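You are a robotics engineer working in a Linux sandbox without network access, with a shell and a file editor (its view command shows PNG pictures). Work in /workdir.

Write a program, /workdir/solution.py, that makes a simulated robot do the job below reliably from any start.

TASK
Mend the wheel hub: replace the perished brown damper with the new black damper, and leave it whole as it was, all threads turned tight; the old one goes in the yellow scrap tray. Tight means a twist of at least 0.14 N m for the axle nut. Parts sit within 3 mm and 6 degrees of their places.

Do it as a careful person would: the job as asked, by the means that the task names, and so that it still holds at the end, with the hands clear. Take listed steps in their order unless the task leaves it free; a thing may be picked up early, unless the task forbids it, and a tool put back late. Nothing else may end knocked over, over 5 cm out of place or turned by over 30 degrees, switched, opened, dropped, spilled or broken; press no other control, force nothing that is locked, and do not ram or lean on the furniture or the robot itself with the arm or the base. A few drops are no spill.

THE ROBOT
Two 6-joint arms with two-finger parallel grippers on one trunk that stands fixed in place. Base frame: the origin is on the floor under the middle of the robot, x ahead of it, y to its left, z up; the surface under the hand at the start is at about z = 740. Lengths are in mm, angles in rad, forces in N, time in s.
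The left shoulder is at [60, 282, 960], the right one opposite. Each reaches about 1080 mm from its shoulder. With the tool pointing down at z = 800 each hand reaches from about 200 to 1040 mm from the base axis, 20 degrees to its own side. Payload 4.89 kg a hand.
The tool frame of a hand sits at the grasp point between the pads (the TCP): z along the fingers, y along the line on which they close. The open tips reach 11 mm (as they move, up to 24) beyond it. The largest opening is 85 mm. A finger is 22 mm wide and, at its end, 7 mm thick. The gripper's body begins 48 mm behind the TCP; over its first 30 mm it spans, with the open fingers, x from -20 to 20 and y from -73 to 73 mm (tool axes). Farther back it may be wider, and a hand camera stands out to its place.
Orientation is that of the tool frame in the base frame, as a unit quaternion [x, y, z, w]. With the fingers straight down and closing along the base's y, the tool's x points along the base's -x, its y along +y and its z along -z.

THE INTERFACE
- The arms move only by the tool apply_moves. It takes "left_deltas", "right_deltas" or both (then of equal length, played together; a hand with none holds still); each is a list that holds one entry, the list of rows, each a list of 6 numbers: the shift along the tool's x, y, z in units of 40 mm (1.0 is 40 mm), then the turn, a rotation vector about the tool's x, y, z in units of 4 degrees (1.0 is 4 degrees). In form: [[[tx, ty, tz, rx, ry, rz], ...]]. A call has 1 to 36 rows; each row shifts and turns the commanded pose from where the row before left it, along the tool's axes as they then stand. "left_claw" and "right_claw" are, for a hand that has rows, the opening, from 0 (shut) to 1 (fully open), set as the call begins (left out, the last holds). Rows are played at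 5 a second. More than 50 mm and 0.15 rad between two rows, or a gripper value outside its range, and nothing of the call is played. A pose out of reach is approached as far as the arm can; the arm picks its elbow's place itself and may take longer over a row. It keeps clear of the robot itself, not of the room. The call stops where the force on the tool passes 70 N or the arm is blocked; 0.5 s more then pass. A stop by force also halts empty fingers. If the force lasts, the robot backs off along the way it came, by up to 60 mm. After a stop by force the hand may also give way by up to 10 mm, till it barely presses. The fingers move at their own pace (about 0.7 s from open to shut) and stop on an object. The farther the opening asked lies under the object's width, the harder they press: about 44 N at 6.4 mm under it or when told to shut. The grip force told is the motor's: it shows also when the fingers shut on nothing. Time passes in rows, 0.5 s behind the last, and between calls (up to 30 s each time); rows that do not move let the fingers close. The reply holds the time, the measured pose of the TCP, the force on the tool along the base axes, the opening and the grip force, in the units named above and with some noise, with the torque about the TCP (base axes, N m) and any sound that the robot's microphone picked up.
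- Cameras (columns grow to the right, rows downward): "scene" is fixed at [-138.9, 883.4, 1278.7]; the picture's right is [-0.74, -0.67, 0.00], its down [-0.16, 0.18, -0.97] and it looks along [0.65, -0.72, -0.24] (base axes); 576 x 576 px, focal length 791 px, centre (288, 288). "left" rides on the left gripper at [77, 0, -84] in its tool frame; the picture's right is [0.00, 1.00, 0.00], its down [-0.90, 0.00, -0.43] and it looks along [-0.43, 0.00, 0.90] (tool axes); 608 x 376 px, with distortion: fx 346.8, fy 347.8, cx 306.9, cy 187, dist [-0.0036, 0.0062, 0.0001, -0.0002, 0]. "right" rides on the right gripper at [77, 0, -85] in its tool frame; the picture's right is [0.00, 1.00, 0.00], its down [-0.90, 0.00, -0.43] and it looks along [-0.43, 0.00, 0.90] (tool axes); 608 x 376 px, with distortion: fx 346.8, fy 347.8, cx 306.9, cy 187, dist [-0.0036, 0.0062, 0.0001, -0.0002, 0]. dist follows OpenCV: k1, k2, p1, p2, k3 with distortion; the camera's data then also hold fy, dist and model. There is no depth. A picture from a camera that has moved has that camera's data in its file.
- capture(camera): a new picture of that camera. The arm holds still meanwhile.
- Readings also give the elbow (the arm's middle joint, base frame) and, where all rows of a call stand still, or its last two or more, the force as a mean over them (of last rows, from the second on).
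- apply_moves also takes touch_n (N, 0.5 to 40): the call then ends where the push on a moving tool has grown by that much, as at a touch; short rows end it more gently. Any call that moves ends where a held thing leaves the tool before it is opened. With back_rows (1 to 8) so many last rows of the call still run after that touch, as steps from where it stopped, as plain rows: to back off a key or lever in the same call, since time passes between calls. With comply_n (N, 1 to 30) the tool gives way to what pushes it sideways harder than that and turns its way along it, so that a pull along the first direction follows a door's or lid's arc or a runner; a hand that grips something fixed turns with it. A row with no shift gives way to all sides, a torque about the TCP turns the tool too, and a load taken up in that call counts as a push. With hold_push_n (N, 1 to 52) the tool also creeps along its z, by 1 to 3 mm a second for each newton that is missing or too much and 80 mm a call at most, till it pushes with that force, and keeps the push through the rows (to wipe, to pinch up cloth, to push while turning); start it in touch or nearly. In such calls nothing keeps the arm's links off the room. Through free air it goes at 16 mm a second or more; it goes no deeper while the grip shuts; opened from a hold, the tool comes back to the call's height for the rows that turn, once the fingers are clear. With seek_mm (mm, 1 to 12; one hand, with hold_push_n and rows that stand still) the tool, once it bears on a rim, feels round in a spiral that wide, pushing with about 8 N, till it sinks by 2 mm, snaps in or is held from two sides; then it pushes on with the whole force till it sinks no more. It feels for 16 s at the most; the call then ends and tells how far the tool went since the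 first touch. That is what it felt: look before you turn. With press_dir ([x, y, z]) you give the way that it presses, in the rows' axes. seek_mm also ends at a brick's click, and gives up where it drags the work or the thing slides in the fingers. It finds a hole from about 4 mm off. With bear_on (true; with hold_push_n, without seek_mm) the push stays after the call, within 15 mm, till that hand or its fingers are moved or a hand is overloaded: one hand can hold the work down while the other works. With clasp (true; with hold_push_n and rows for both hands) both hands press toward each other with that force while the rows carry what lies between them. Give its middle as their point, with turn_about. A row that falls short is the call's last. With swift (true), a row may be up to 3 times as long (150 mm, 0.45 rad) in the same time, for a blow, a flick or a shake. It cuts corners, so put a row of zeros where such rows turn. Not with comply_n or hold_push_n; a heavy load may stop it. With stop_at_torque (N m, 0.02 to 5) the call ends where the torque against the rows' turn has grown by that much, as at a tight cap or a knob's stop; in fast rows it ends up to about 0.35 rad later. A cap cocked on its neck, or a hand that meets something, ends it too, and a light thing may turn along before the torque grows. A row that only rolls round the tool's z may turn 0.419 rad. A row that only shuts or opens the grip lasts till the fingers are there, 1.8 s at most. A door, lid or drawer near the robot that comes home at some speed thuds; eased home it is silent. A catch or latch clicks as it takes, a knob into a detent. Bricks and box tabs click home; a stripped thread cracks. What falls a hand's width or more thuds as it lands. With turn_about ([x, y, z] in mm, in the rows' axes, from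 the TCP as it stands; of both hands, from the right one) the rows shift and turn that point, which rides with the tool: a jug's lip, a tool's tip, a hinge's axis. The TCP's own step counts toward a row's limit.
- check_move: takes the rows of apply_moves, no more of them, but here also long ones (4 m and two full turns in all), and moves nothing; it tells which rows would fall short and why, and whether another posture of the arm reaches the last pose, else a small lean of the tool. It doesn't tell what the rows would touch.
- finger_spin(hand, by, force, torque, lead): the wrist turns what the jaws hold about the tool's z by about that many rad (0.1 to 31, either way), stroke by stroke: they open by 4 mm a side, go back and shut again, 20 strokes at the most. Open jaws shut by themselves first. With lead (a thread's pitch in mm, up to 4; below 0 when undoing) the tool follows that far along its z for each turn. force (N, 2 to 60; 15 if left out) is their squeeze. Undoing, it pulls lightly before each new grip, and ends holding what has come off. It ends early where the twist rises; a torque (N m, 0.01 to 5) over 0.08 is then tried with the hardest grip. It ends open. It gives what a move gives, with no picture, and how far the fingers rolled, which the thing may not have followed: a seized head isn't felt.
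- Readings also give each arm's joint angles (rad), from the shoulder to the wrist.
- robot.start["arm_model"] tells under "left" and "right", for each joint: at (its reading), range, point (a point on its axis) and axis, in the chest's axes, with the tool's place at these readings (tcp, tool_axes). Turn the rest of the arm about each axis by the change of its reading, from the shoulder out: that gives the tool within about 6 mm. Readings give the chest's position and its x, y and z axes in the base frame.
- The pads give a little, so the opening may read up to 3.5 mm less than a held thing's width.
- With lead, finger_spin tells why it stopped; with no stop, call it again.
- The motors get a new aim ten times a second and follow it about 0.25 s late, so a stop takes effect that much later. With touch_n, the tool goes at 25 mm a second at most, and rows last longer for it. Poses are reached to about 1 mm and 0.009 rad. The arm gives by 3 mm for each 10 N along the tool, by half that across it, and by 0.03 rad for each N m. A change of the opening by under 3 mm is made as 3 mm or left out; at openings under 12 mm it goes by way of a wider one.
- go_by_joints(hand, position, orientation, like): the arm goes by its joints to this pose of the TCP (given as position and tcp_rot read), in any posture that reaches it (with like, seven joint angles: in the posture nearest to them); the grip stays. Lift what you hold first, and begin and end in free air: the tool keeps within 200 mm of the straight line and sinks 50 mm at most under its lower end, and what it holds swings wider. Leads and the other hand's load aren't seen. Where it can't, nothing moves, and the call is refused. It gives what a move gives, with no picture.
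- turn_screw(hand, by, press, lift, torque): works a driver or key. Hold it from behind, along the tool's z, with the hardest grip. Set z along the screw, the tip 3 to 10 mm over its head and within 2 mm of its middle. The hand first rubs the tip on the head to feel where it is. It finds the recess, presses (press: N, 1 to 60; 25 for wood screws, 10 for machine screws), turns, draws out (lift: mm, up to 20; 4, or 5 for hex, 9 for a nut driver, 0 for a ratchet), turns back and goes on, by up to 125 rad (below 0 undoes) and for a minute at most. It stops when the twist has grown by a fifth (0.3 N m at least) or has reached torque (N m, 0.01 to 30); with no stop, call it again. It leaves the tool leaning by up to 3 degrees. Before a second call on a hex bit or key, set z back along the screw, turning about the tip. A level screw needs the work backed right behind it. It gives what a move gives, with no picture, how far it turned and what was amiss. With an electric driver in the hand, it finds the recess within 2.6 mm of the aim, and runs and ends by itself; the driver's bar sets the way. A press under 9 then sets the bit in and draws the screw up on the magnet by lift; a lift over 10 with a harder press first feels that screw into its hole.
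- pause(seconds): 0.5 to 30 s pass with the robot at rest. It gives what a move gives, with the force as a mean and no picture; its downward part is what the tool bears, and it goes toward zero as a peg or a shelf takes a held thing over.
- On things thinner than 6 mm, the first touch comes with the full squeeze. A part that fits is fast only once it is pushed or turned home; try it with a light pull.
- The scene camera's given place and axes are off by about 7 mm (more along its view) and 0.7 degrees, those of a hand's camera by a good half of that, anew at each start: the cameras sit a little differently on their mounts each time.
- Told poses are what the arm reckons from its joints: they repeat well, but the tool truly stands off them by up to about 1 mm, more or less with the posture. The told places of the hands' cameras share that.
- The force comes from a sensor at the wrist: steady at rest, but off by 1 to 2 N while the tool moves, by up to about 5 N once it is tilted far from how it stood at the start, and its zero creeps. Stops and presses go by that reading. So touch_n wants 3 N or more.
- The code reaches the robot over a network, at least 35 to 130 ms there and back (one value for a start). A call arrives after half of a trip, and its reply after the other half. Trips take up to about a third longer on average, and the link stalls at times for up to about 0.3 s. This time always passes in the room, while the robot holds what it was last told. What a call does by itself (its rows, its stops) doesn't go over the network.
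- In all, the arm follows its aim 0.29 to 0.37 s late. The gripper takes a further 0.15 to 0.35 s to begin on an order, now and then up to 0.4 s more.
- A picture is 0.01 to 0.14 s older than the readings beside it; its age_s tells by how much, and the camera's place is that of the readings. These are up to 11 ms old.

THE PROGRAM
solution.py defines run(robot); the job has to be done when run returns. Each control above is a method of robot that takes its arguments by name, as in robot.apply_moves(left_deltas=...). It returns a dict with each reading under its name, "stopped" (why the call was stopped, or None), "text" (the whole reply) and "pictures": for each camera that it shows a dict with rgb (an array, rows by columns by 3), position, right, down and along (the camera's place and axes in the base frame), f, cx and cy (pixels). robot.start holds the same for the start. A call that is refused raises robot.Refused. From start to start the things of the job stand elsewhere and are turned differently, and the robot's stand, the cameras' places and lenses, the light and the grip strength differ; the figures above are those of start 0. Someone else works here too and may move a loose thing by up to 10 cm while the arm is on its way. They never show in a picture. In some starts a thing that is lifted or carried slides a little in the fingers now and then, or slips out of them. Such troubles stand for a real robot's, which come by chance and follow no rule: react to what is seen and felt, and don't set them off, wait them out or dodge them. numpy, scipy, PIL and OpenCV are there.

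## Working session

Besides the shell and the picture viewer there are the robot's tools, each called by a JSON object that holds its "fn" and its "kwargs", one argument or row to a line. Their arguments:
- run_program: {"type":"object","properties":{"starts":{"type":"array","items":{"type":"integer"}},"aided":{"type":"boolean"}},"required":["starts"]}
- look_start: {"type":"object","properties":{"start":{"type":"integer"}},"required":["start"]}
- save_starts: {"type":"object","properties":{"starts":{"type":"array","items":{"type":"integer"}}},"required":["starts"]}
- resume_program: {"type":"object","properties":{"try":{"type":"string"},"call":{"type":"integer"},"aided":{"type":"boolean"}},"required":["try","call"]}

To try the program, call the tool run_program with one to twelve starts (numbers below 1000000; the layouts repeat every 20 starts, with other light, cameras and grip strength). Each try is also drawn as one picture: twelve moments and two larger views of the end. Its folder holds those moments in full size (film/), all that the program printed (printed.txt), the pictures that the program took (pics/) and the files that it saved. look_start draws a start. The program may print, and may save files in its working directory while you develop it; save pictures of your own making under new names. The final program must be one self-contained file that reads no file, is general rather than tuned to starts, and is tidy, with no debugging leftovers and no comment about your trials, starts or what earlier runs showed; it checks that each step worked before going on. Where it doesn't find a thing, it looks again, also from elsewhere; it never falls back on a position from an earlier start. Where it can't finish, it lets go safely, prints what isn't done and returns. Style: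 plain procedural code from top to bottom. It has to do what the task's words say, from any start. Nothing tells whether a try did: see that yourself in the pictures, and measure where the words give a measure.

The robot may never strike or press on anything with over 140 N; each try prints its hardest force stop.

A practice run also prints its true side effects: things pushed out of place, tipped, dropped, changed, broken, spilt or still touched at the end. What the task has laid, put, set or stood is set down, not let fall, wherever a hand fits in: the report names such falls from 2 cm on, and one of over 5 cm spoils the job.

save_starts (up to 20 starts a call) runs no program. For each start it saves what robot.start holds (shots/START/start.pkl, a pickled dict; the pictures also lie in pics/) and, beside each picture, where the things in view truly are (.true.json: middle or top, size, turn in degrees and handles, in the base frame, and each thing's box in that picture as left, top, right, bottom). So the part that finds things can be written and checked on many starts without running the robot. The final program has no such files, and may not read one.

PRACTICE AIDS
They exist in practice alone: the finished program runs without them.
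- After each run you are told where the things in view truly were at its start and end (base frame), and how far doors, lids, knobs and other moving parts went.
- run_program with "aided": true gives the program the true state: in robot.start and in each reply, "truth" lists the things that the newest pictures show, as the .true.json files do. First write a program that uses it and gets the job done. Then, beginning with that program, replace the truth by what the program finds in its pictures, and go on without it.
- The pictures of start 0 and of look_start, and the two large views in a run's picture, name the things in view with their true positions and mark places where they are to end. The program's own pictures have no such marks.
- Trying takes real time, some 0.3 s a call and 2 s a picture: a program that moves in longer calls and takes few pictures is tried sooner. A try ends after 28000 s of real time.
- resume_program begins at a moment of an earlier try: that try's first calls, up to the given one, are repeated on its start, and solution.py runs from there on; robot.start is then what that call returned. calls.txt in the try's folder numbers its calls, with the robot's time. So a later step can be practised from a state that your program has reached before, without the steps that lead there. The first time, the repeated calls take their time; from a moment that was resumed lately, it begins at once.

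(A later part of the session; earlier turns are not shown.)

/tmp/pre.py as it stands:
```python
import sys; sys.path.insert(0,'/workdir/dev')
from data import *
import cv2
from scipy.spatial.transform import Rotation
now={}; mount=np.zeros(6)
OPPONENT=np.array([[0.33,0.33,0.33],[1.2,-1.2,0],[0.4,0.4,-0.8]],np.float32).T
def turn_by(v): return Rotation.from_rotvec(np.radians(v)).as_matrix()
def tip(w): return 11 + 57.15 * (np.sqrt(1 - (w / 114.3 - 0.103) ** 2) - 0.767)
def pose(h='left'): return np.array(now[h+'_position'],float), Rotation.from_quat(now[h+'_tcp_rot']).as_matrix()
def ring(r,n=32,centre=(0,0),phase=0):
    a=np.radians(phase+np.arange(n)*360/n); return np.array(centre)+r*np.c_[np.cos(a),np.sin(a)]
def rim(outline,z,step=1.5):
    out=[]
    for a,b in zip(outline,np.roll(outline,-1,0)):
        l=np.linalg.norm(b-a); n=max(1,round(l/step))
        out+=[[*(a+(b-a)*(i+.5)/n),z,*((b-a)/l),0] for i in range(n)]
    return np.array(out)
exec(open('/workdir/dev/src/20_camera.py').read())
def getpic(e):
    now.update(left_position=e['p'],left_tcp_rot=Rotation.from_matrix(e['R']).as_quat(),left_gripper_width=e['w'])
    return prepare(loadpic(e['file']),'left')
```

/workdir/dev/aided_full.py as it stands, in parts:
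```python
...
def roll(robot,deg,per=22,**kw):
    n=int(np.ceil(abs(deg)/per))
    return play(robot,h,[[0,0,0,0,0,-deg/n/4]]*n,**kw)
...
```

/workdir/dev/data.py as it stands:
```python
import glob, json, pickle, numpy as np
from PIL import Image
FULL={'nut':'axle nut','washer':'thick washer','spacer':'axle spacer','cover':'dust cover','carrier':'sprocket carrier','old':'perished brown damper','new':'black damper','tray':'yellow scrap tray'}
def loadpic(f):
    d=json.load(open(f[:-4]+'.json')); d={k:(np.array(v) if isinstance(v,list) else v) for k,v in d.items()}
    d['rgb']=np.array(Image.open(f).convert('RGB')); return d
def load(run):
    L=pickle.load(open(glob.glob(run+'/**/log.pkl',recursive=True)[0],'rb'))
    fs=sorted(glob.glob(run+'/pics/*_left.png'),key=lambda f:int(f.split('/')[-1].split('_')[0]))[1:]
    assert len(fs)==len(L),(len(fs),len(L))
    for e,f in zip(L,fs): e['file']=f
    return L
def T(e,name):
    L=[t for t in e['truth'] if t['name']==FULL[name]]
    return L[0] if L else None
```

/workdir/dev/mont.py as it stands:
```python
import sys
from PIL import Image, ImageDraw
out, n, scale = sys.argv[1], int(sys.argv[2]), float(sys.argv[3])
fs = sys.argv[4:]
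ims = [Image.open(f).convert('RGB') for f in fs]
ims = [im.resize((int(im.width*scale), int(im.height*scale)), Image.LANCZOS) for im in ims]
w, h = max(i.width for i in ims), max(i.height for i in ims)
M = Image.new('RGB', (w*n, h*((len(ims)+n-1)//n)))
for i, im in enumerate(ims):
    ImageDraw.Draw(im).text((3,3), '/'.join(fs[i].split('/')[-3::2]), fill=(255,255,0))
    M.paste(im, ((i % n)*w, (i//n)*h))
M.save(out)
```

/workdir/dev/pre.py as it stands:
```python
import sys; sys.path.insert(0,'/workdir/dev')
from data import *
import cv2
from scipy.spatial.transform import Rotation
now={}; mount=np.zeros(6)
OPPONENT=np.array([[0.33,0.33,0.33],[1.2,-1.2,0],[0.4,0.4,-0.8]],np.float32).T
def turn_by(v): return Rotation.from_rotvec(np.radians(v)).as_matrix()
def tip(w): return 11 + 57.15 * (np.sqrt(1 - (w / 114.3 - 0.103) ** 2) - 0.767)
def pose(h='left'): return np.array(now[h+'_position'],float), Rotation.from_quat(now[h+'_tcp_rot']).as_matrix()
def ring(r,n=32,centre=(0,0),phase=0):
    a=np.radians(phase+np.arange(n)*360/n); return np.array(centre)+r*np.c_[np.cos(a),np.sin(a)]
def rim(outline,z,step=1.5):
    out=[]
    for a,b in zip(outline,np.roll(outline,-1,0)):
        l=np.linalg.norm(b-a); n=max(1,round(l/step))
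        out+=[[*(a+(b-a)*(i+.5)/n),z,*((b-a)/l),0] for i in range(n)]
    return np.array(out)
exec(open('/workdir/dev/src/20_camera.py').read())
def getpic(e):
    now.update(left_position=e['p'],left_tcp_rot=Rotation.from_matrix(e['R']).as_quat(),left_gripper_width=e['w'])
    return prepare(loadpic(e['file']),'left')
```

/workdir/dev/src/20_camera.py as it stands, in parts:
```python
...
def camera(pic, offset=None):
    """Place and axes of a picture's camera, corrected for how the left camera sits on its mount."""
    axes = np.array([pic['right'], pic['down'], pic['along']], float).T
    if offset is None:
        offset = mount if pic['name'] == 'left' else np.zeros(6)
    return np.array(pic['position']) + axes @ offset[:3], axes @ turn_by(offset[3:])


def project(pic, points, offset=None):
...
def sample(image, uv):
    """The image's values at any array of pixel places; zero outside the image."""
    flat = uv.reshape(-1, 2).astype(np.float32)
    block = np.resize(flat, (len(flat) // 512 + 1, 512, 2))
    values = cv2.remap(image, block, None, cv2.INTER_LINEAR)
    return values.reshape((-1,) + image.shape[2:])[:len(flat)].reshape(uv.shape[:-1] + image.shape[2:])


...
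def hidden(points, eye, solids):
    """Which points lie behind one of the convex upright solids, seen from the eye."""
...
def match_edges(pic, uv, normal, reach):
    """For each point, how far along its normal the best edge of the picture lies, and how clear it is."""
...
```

View /tmp/m.png

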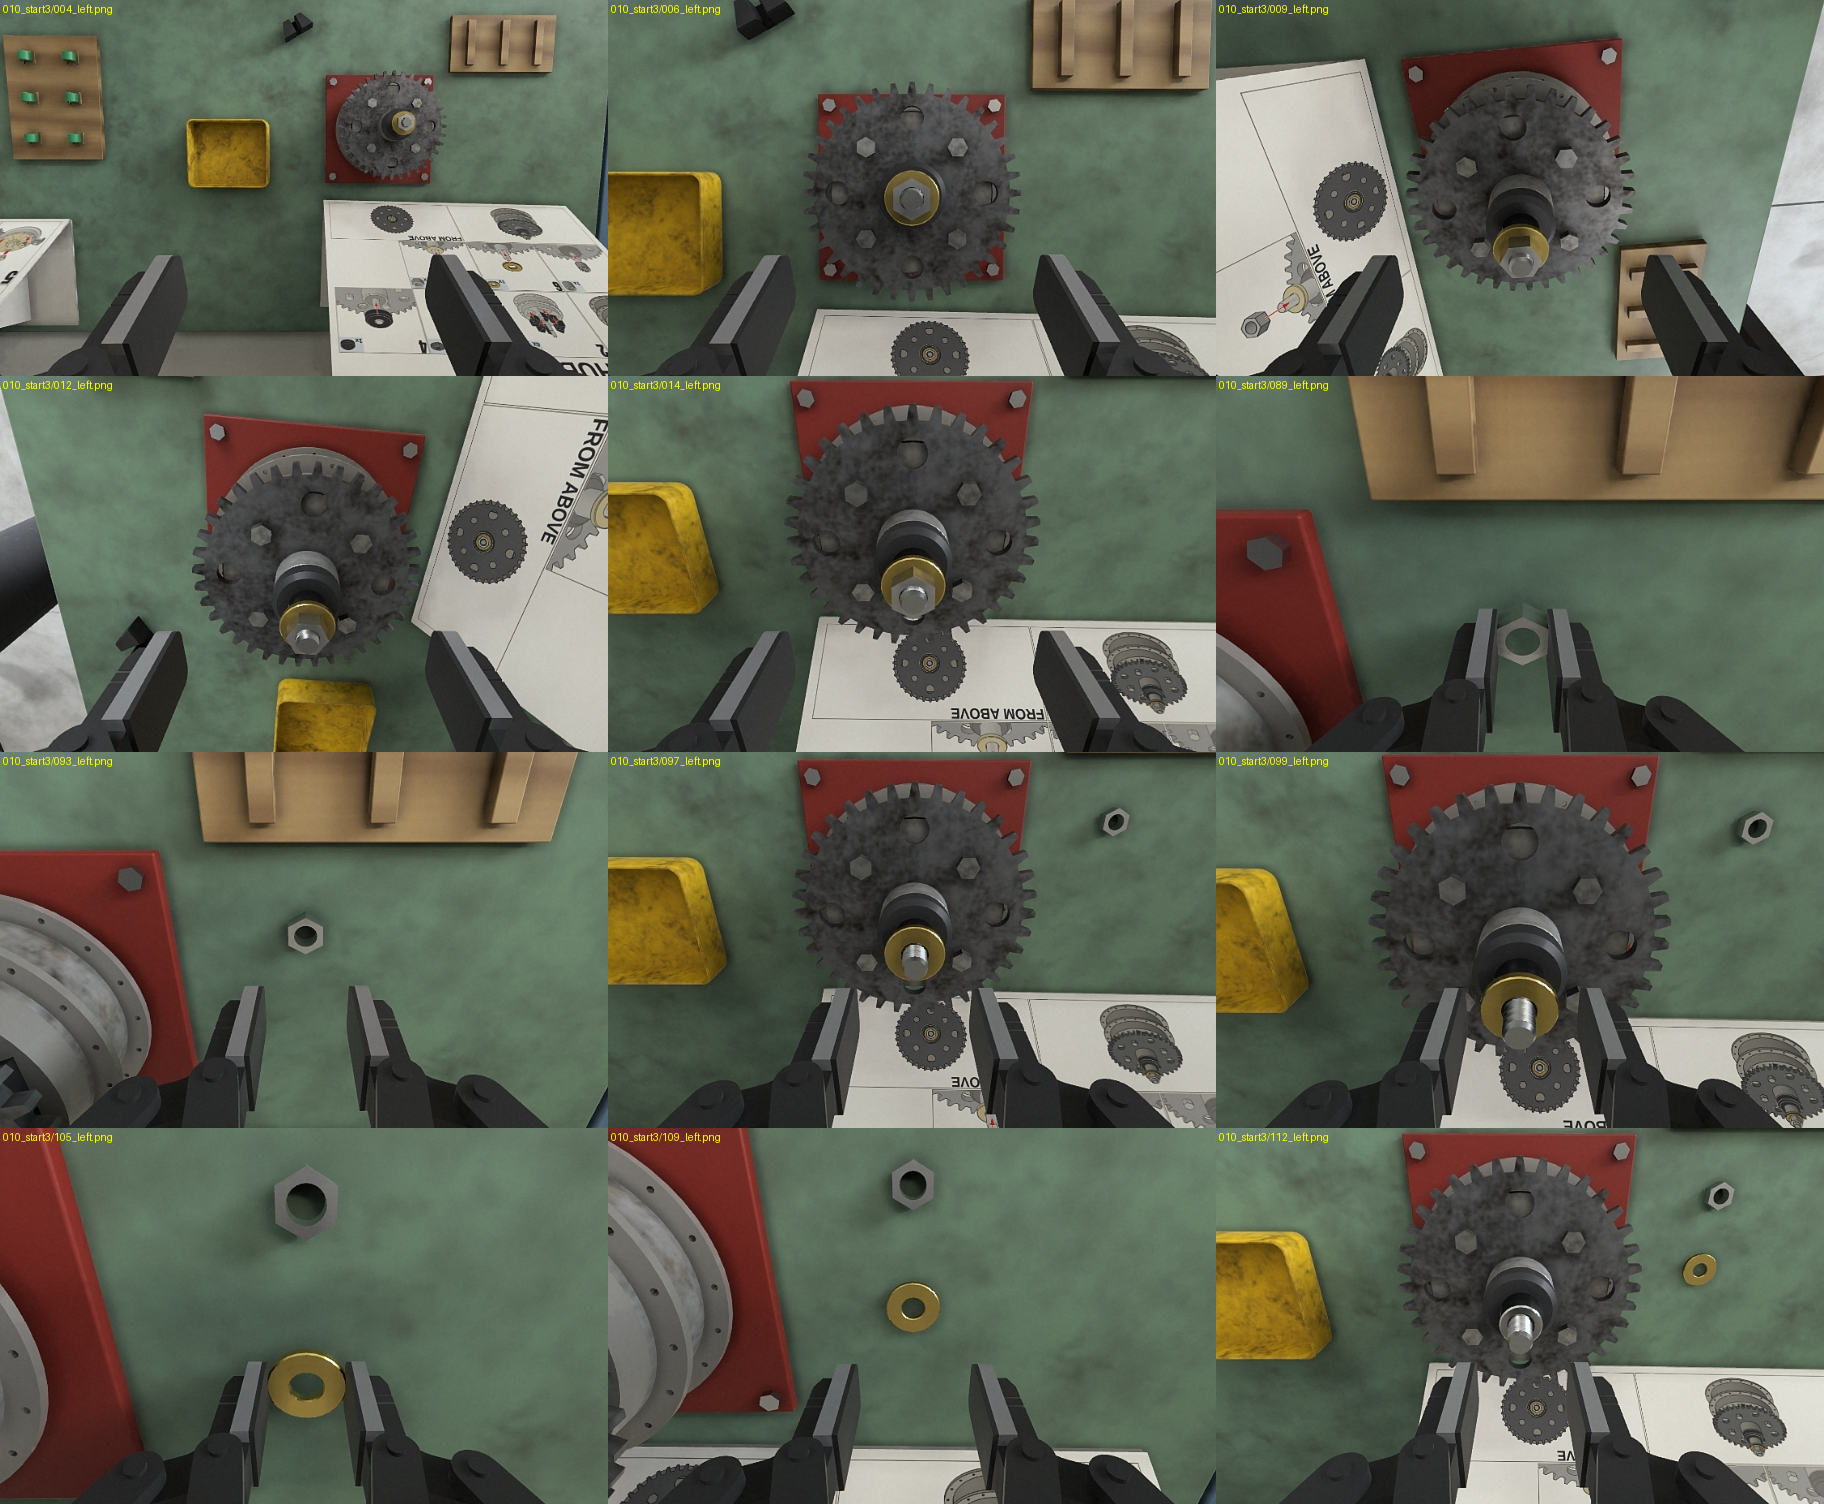

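```bash
cd /workdir && cat > /tmp/a.py <<'E'
import sys; sys.path.insert(0,'/workdir/dev')
from data import *
L=load('/workdir/runs/010_start3')
for t in L[0]['truth']: print(t)
for t in L[24]['truth']: print(t)
import os
os.system('python3 dev/mont.py /tmp/m.png 3 1 '+' '.join(L[i]['file'] for i in (13,14,17,18,21,22,23,24,26,27,31,32,33,34,39)))
E
python3 /tmp/a.py
```

```text
{'name': 'black damper', 'centre': [373.0, 115.0, 753.0], 'size': [24.0, 52.0, 26.0], 'yaw': 30.0, 'tilt': 0, 'foot_top_z': [740.0, 766.0]}
{'name': 'sprocket carrier', 'centre': [537.0, 255.0, 836.0], 'size': [152.0, 150.0, 50.0], 'yaw': -90.0, 'tilt': 0, 'foot_top_z': [811.0, 861.0]}
{'name': 'dust cover', 'centre': [537.0, 255.0, 867.0], 'size': [42.0, 42.0, 12.0], 'yaw': -90.0, 'tilt': 0, 'foot_top_z': [861.0, 873.0]}
{'name': 'axle spacer', 'centre': [537.0, 255.0, 882.0], 'size': [22.0, 21.0, 18.0], 'yaw': -90.0, 'tilt': 0, 'foot_top_z': [873.0, 891.0]}
{'name': 'thick washer', 'centre': [537.0, 255.0, 893.0], 'size': [30.0, 29.0, 4.0], 'yaw': -90.0, 'tilt': 0, 'foot_top_z': [891.0, 895.0]}
{'name': 'axle nut', 'centre': [537.0, 255.0, 900.0], 'size': [19.0, 22.0, 10.0], 'yaw': -90.0, 'tilt': 0, 'foot_top_z': [895.0, 904.0]}
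{'name': 'hub scrap', 'top': [577.0, 5.0, 744.0], 'size': [124.0, 104.0], 'yaw': -90.0}
{'name': 'black damper', 'centre': [373.0, 115.0, 753.0], 'size': [24.0, 52.0, 26.0], 'yaw': 30.0, 'tilt': 0, 'foot_top_z': [740.0, 766.0]}
{'name': 'black damper', 'centre': [575.0, 255.0, 815.0], 'size': [24.0, 52.0, 26.0], 'yaw': 0.0, 'tilt': 0, 'foot_top_z': [802.0, 828.0]}
{'name': 'black damper', 'centre': [537.0, 293.0, 815.0], 'size': [24.0, 52.0, 26.0], 'yaw': 90.0, 'tilt': 0, 'foot_top_z': [802.0, 828.0]}
{'name': 'black damper', 'centre': [499.0, 255.0, 815.0], 'size': [24.0, 52.0, 26.0], 'yaw': -180.0, 'tilt': 0, 'foot_top_z': [802.0, 828.0]}
{'name': 'sprocket carrier', 'centre': [527.0, 575.0, 765.0], 'size': [152.0, 150.0, 50.0], 'yaw': -90.0, 'tilt': 0, 'foot_top_z': [740.0, 790.0]}
{'name': 'dust cover', 'centre': [561.0, 483.0, 746.0], 'size': [42.0, 42.0, 12.0], 'yaw': -91.0, 'tilt': 0, 'foot_top_z': [740.0, 752.0]}
{'name': 'axle spacer', 'centre': [493.0, 481.0, 749.0], 'size': [22.0, 21.0, 18.0], 'yaw': -85.0, 'tilt': 0, 'foot_top_z': [740.0, 758.0]}
{'name': 'thick washer', 'centre': [557.0, 420.0, 742.0], 'size': [30.0, 29.0, 4.0], 'yaw': -90.0, 'tilt': 0, 'foot_top_z': [740.0, 744.0]}
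{'name': 'axle nut', 'centre': [492.0, 420.0, 745.0], 'size': [19.0, 22.0, 10.0], 'yaw': -90.0, 'tilt': 0, 'foot_top_z': [740.0, 750.0]}
{'name': 'perished brown damper', 'centre': [537.0, 217.0, 815.0], 'size': [24.0, 52.0, 26.0], 'yaw': -90.0, 'tilt': 0, 'foot_top_z': [802.0, 828.0]}
{'name': 'hub scrap', 'top': [577.0, 5.0, 744.0], 'size': [124.0, 104.0], 'yaw': -90.0}
{'name': 'leaflet', 'centre': [757.0, 370.0, 873.0], 'size': [420.0, 193.0, 265.0], 'yaw': -91.0, 'tilt': 0, 'foot_top_z': [740.0, 1005.0]}
{'name': 'yellow scrap tray', 'centre': [577.0, 5.0, 757.0], 'size': [130.0, 110.0, 35.0], 'yaw': -90.0, 'tilt': 0, 'foot_top_z': [740.0, 775.0]}
{'name': 'ribbed board', 'centre': [397.0, 455.0, 748.0], 'size': [170.0, 90.0, 17.0], 'yaw': -90.0, 'tilt': 0, 'foot_top_z': [740.0, 757.0]}
```

View /tmp/m.png

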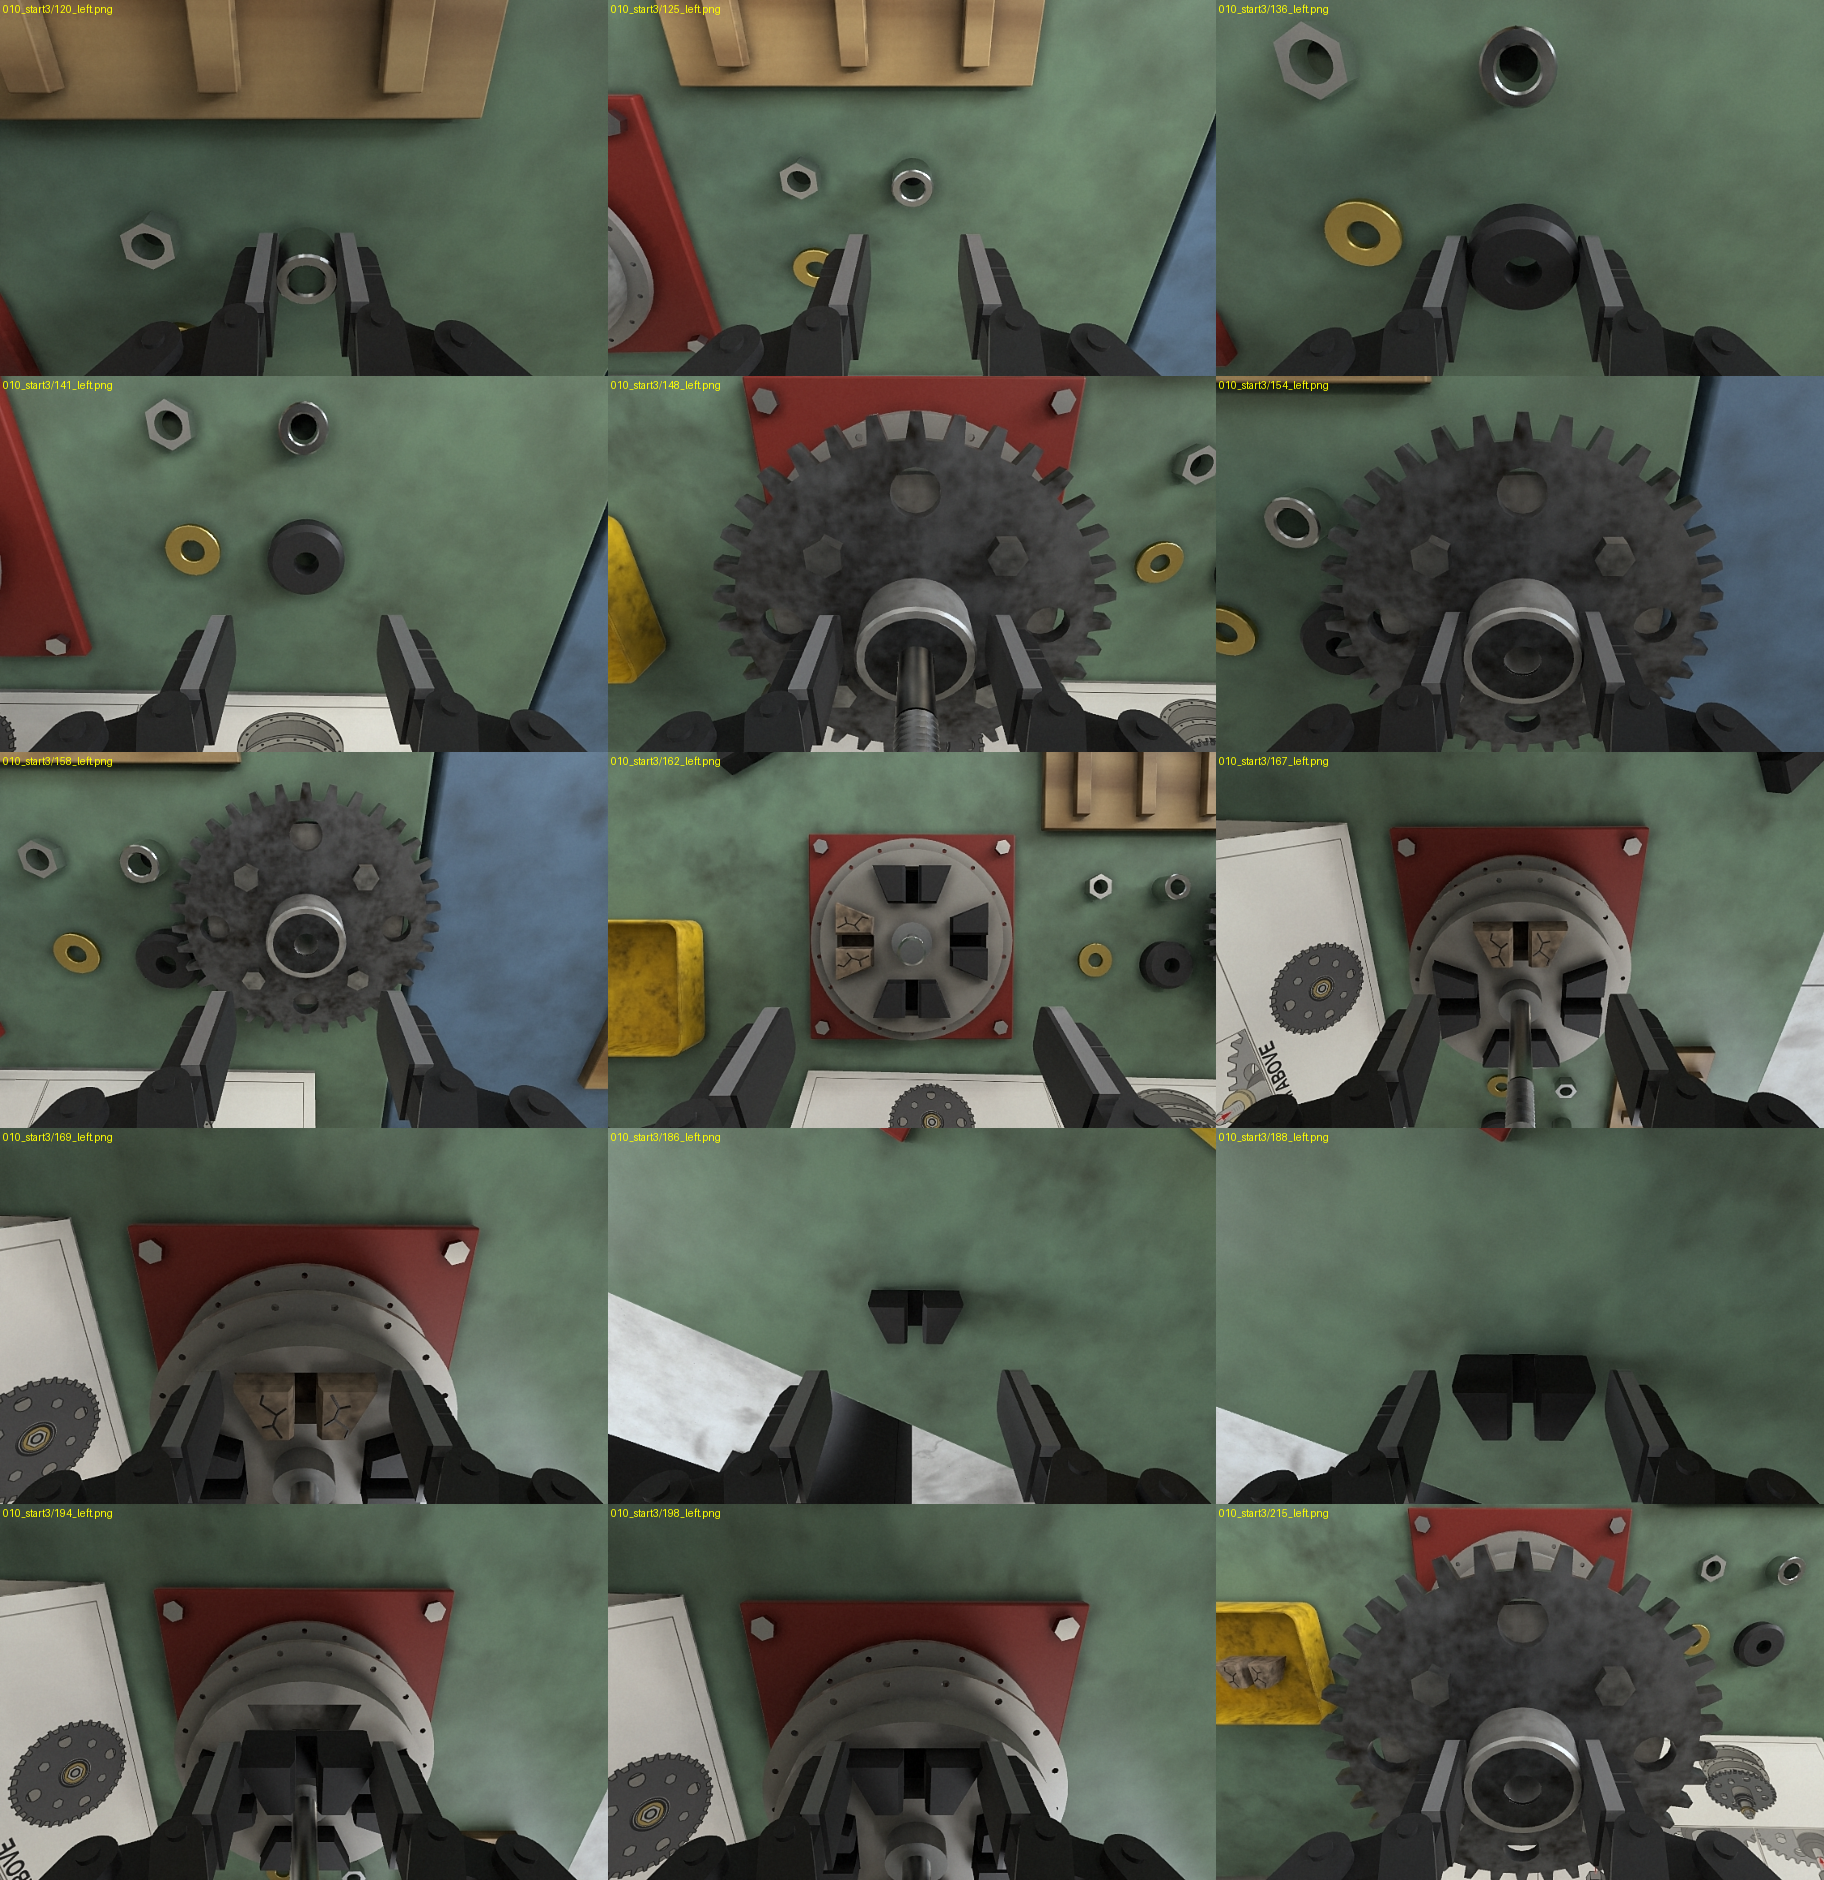

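```bash
cd /workdir && cat > dev/geo.py <<'E'
exec(open('/workdir/dev/pre.py').read())
def gfit(items, guess, spread, reaches, verbose=False):
    """items: list of (pic, fn) ; fn(values)->(edges world Nx6, solids, offset)"""
    guess=np.array(guess,float); spread=np.array(spread,float); v=guess.copy()
    for reach in reaches:
        A=[np.diag(1/spread)]; B=[(guess-v)/spread]; met=[]; res=[]
        for pic,fn,idx in items:
            E,sol,off=fn(v)
            uv=project(pic,E[:,:3],off); al=project(pic,E[:,:3]+.2*E[:,3:],off)-uv
            n=al[:,::-1]*[1,-1]/(np.linalg.norm(al,axis=1)[:,None]+1e-9)
            keep=(sample(pic['seen'],uv)>.99)&~hidden(E[:,:3],camera(pic,off)[0],sol)
            if keep.sum()<12: continue
            uv=uv[keep]; n=n[keep]
            sh,cl=match_edges(pic,uv,n,reach); w=np.sqrt(cl/(1+(3*sh/reach)**2)**2)
            J=np.zeros((len(uv),len(v)))
            for i in idx:
                u=v.copy(); u[i]+=.01; E2,_,o2=fn(u)
                J[:,i]=100*((project(pic,E2[keep,:3],o2)-uv)*n).sum(1)
            A.append(J*w[:,None]); B.append(sh*w); met.extend(cl*(abs(sh)<1.2)); res.extend(sh[cl>.5])
        v+=np.linalg.lstsq(np.vstack(A),np.concatenate(B),rcond=None)[0]
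        if verbose: print(reach,v.round(2),np.mean(met).round(2))
    return v,np.mean(met),np.median(np.abs(res))
def rimn(outline,z,n):
    a=outline; b=np.roll(a,-1,0); t=(np.arange(n)+.5)/n
    P=(a[:,None]+(b-a)[:,None]*t[:,None]).reshape(-1,2); D=np.repeat((b-a)/np.linalg.norm(b-a,axis=1)[:,None],n,0)
    return np.c_[P,np.full(len(P),z),D,np.zeros(len(P))]
def only(pic,key):
    m=cv2.GaussianBlur(pic[key].astype(np.float32),(0,0),1.0)
    return dict(pic,image=np.dstack([60+100*m]*3))
E
cat > /tmp/t.py <<'E'
exec(open('/workdir/dev/geo.py').read())
np.set_printoptions(suppress=True,linewidth=200)
for run in sorted(glob.glob('/workdir/runs/010_*')):
    L=load(run); mount[:]=0; hub=np.array(T(L[1],'nut')['centre'][:2])
    items=[];items0=[]
    for i,e in enumerate(L):
        if i>0 and np.linalg.norm(e['p'][:2]-hub)>60 or e['tag'].startswith(('held','lost')): continue
        if i>35 and not e['tag'].startswith('fitted'): continue
        pic=getpic(e)
        def plate(v): return rimn(ring(v[9]*2**.5,4,hub+v[:2],45+v[2]),v[10],50),[(ring(84,32,hub),748,842),(ring(22,32,hub),840,910)],v[3:9]
        def washer(v): return rimn(ring(v[11],64,hub+v[:2]),894.7,1),[(ring(11.5,16,hub),895,905),(ring(7,16,hub),895,911)],v[3:9]
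        items.append((pic,plate,range(11))); items0.append((only(pic,'red'),plate,range(11)))
        if i<5 or e['tag'] in('high washer','at washer','fitted washer','fitted nut'):
            items.append((pic,washer,[0,1,3,4,5,6,7,8,11])); items0.append((only(pic,'yellow'),washer,[0,1,3,4,5,6,7,8,11]))
    g=[0,0,0,0,0,0,0,0,0,85,748,15]; sp=[1,1,1,5,5,5,1,1,1,.01,.01,.01]
    v,s,r=gfit(items0,g,sp,[16,12,8,5,3])
    v,s,r=gfit(items,v,[1,1,1,5,5,5,1,1,1,5,5,1],[4,3,3,2,2])
    print(run[-8:],v.round(2),round(s,2),round(r,2))
E
time python3 /tmp/t.py
```

```text
0_start1 [ -0.02   0.05   0.01  -0.59  -0.29  -5.91  -0.01   0.02  -0.05  90.   746.55  15.25] 0.96 0.2
_start13 [  0.3    0.24  -0.93   0.9    3.97   4.33   0.63  -0.25   0.84  86.17 746.78  15.18] 0.38 0.48
_start14 [  0.34   0.36  -0.19  -0.75  -0.66   1.59  -0.21   0.14   0.39  85.78 746.03  14.77] 0.27 0.38
0_start2 [  1.08   0.29   0.73  -2.91   2.14   2.32   0.35   0.7   -0.32  86.88 745.25  14.67] 0.68 0.28
0_start3 [  1.38  -1.49  -0.66   1.95   0.98   7.25   0.27  -0.45   0.42  86.56 746.03  14.49] 0.65 0.35
0_start9 [ -0.98  -1.07   0.53   0.61  -0.7    2.11  -0.06  -0.43  -0.47  88.35 742.77  14.97] 0.6 0.41
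real	0m8.107s
user	0m11.690s
sys	0m0.558s
```

```bash
cd /workdir && sed -i 's/85,748,15\]/90,746.3,15.2]/' /tmp/t.py && cat >> /tmp/t.py <<'E'
    CAL=globals().setdefault('CAL',{}); CAL[run]=v
pickle.dump(CAL,open('/workdir/dev/cal.pkl','wb'))
E
time python3 /tmp/t.py
```

```text
0_start1 [ -0.04   0.07  -0.01  -0.5   -0.34  -6.13  -0.02   0.    -0.03  90.07 746.54  15.25] 0.96 0.2
_start13 [  0.07  -0.2   -0.47  -0.56   1.8    4.96  -0.08   0.08   0.22  90.44 746.36  15.15] 0.97 0.26
_start14 [  0.78  -0.11  -0.26  -2.25   4.3   -0.34  -0.13  -0.13   0.27  89.86 745.88  14.97] 0.88 0.34
0_start2 [  1.27   1.12  -0.2    0.02   0.85  -5.16   0.04  -0.12   0.31  90.06 746.45  15.12] 0.88 0.2
0_start3 [  0.35  -1.39  -0.45  -0.16  -2.64  -3.14  -0.31   0.27   0.44  90.71 745.56  15.18] 0.91 0.27
0_start9 [ -1.41  -0.93   0.2   -0.28  -0.92  -1.09   0.04   0.04   0.15  90.61 746.35  15.19] 0.89 0.29
real	0m7.910s
user	0m12.418s
sys	0m0.252s
```

```bash
cd /workdir
cat > /tmp/t.py <<'E'
exec(open('/workdir/dev/geo.py').read())
CAL=pickle.load(open('/workdir/dev/cal.pkl','rb'))
run='/workdir/runs/010_start1'; L=load(run); mount[:]=CAL[run][3:9]; hub=np.array(T(L[1],'nut')['centre'][:2])+CAL[run][:2]
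def E(tag,k=0): return [e for e in L if e['tag']==tag][k]
def ortho(e,c,z,r,k=600,g=0.7,grid=10):
    a=np.linspace(-r,r,k); X,Y=np.meshgrid(a,a,indexing='ij'); pic=getpic(e)
    uv=project(pic,np.stack([X+c[0],Y+c[1],X*0+z],-1)).astype(np.float32)
    im=cv2.remap(pic['rgb'],uv,None,cv2.INTER_CUBIC)
    im=(255*(im/255.)**g).astype(np.uint8)
    for t in np.arange(-100,101,grid):
        j=int(round((t+r)/2/r*(k-1)))
        if 0<=j<k: im[j,::4]=(0,255,255) if t else (255,0,0); im[::4,j]=(0,255,255) if t else (255,0,0)
    return im
ims=[]
for n,z in (('nut',749.6),('washer',743.7),('spacer',758),('cover',752)):
    e=E('at '+n,-1); ims.append(ortho(e,T(e,n)['centre'],z,25,grid=5,g=.5))
e=E('at carrier'); ims.append(ortho(e,hub,861,25,grid=5)); ims.append(ortho(e,hub+[-50,0],839,40,grid=5))
e=E('open'); ims.append(ortho(e,hub,828,60,grid=5,g=.5)); e=E('at old'); ims.append(ortho(e,hub+[0,-38],828,30,grid=5,g=.5))
e=E('binned'); ims.append(ortho(e,T(e,'tray')['centre'],775,90))
Image.fromarray(np.vstack([np.hstack(ims[i:i+3]) for i in (0,3,6)])).save('/tmp/m.png')
E
python3 /tmp/t.py
```

```text
(no output)
```

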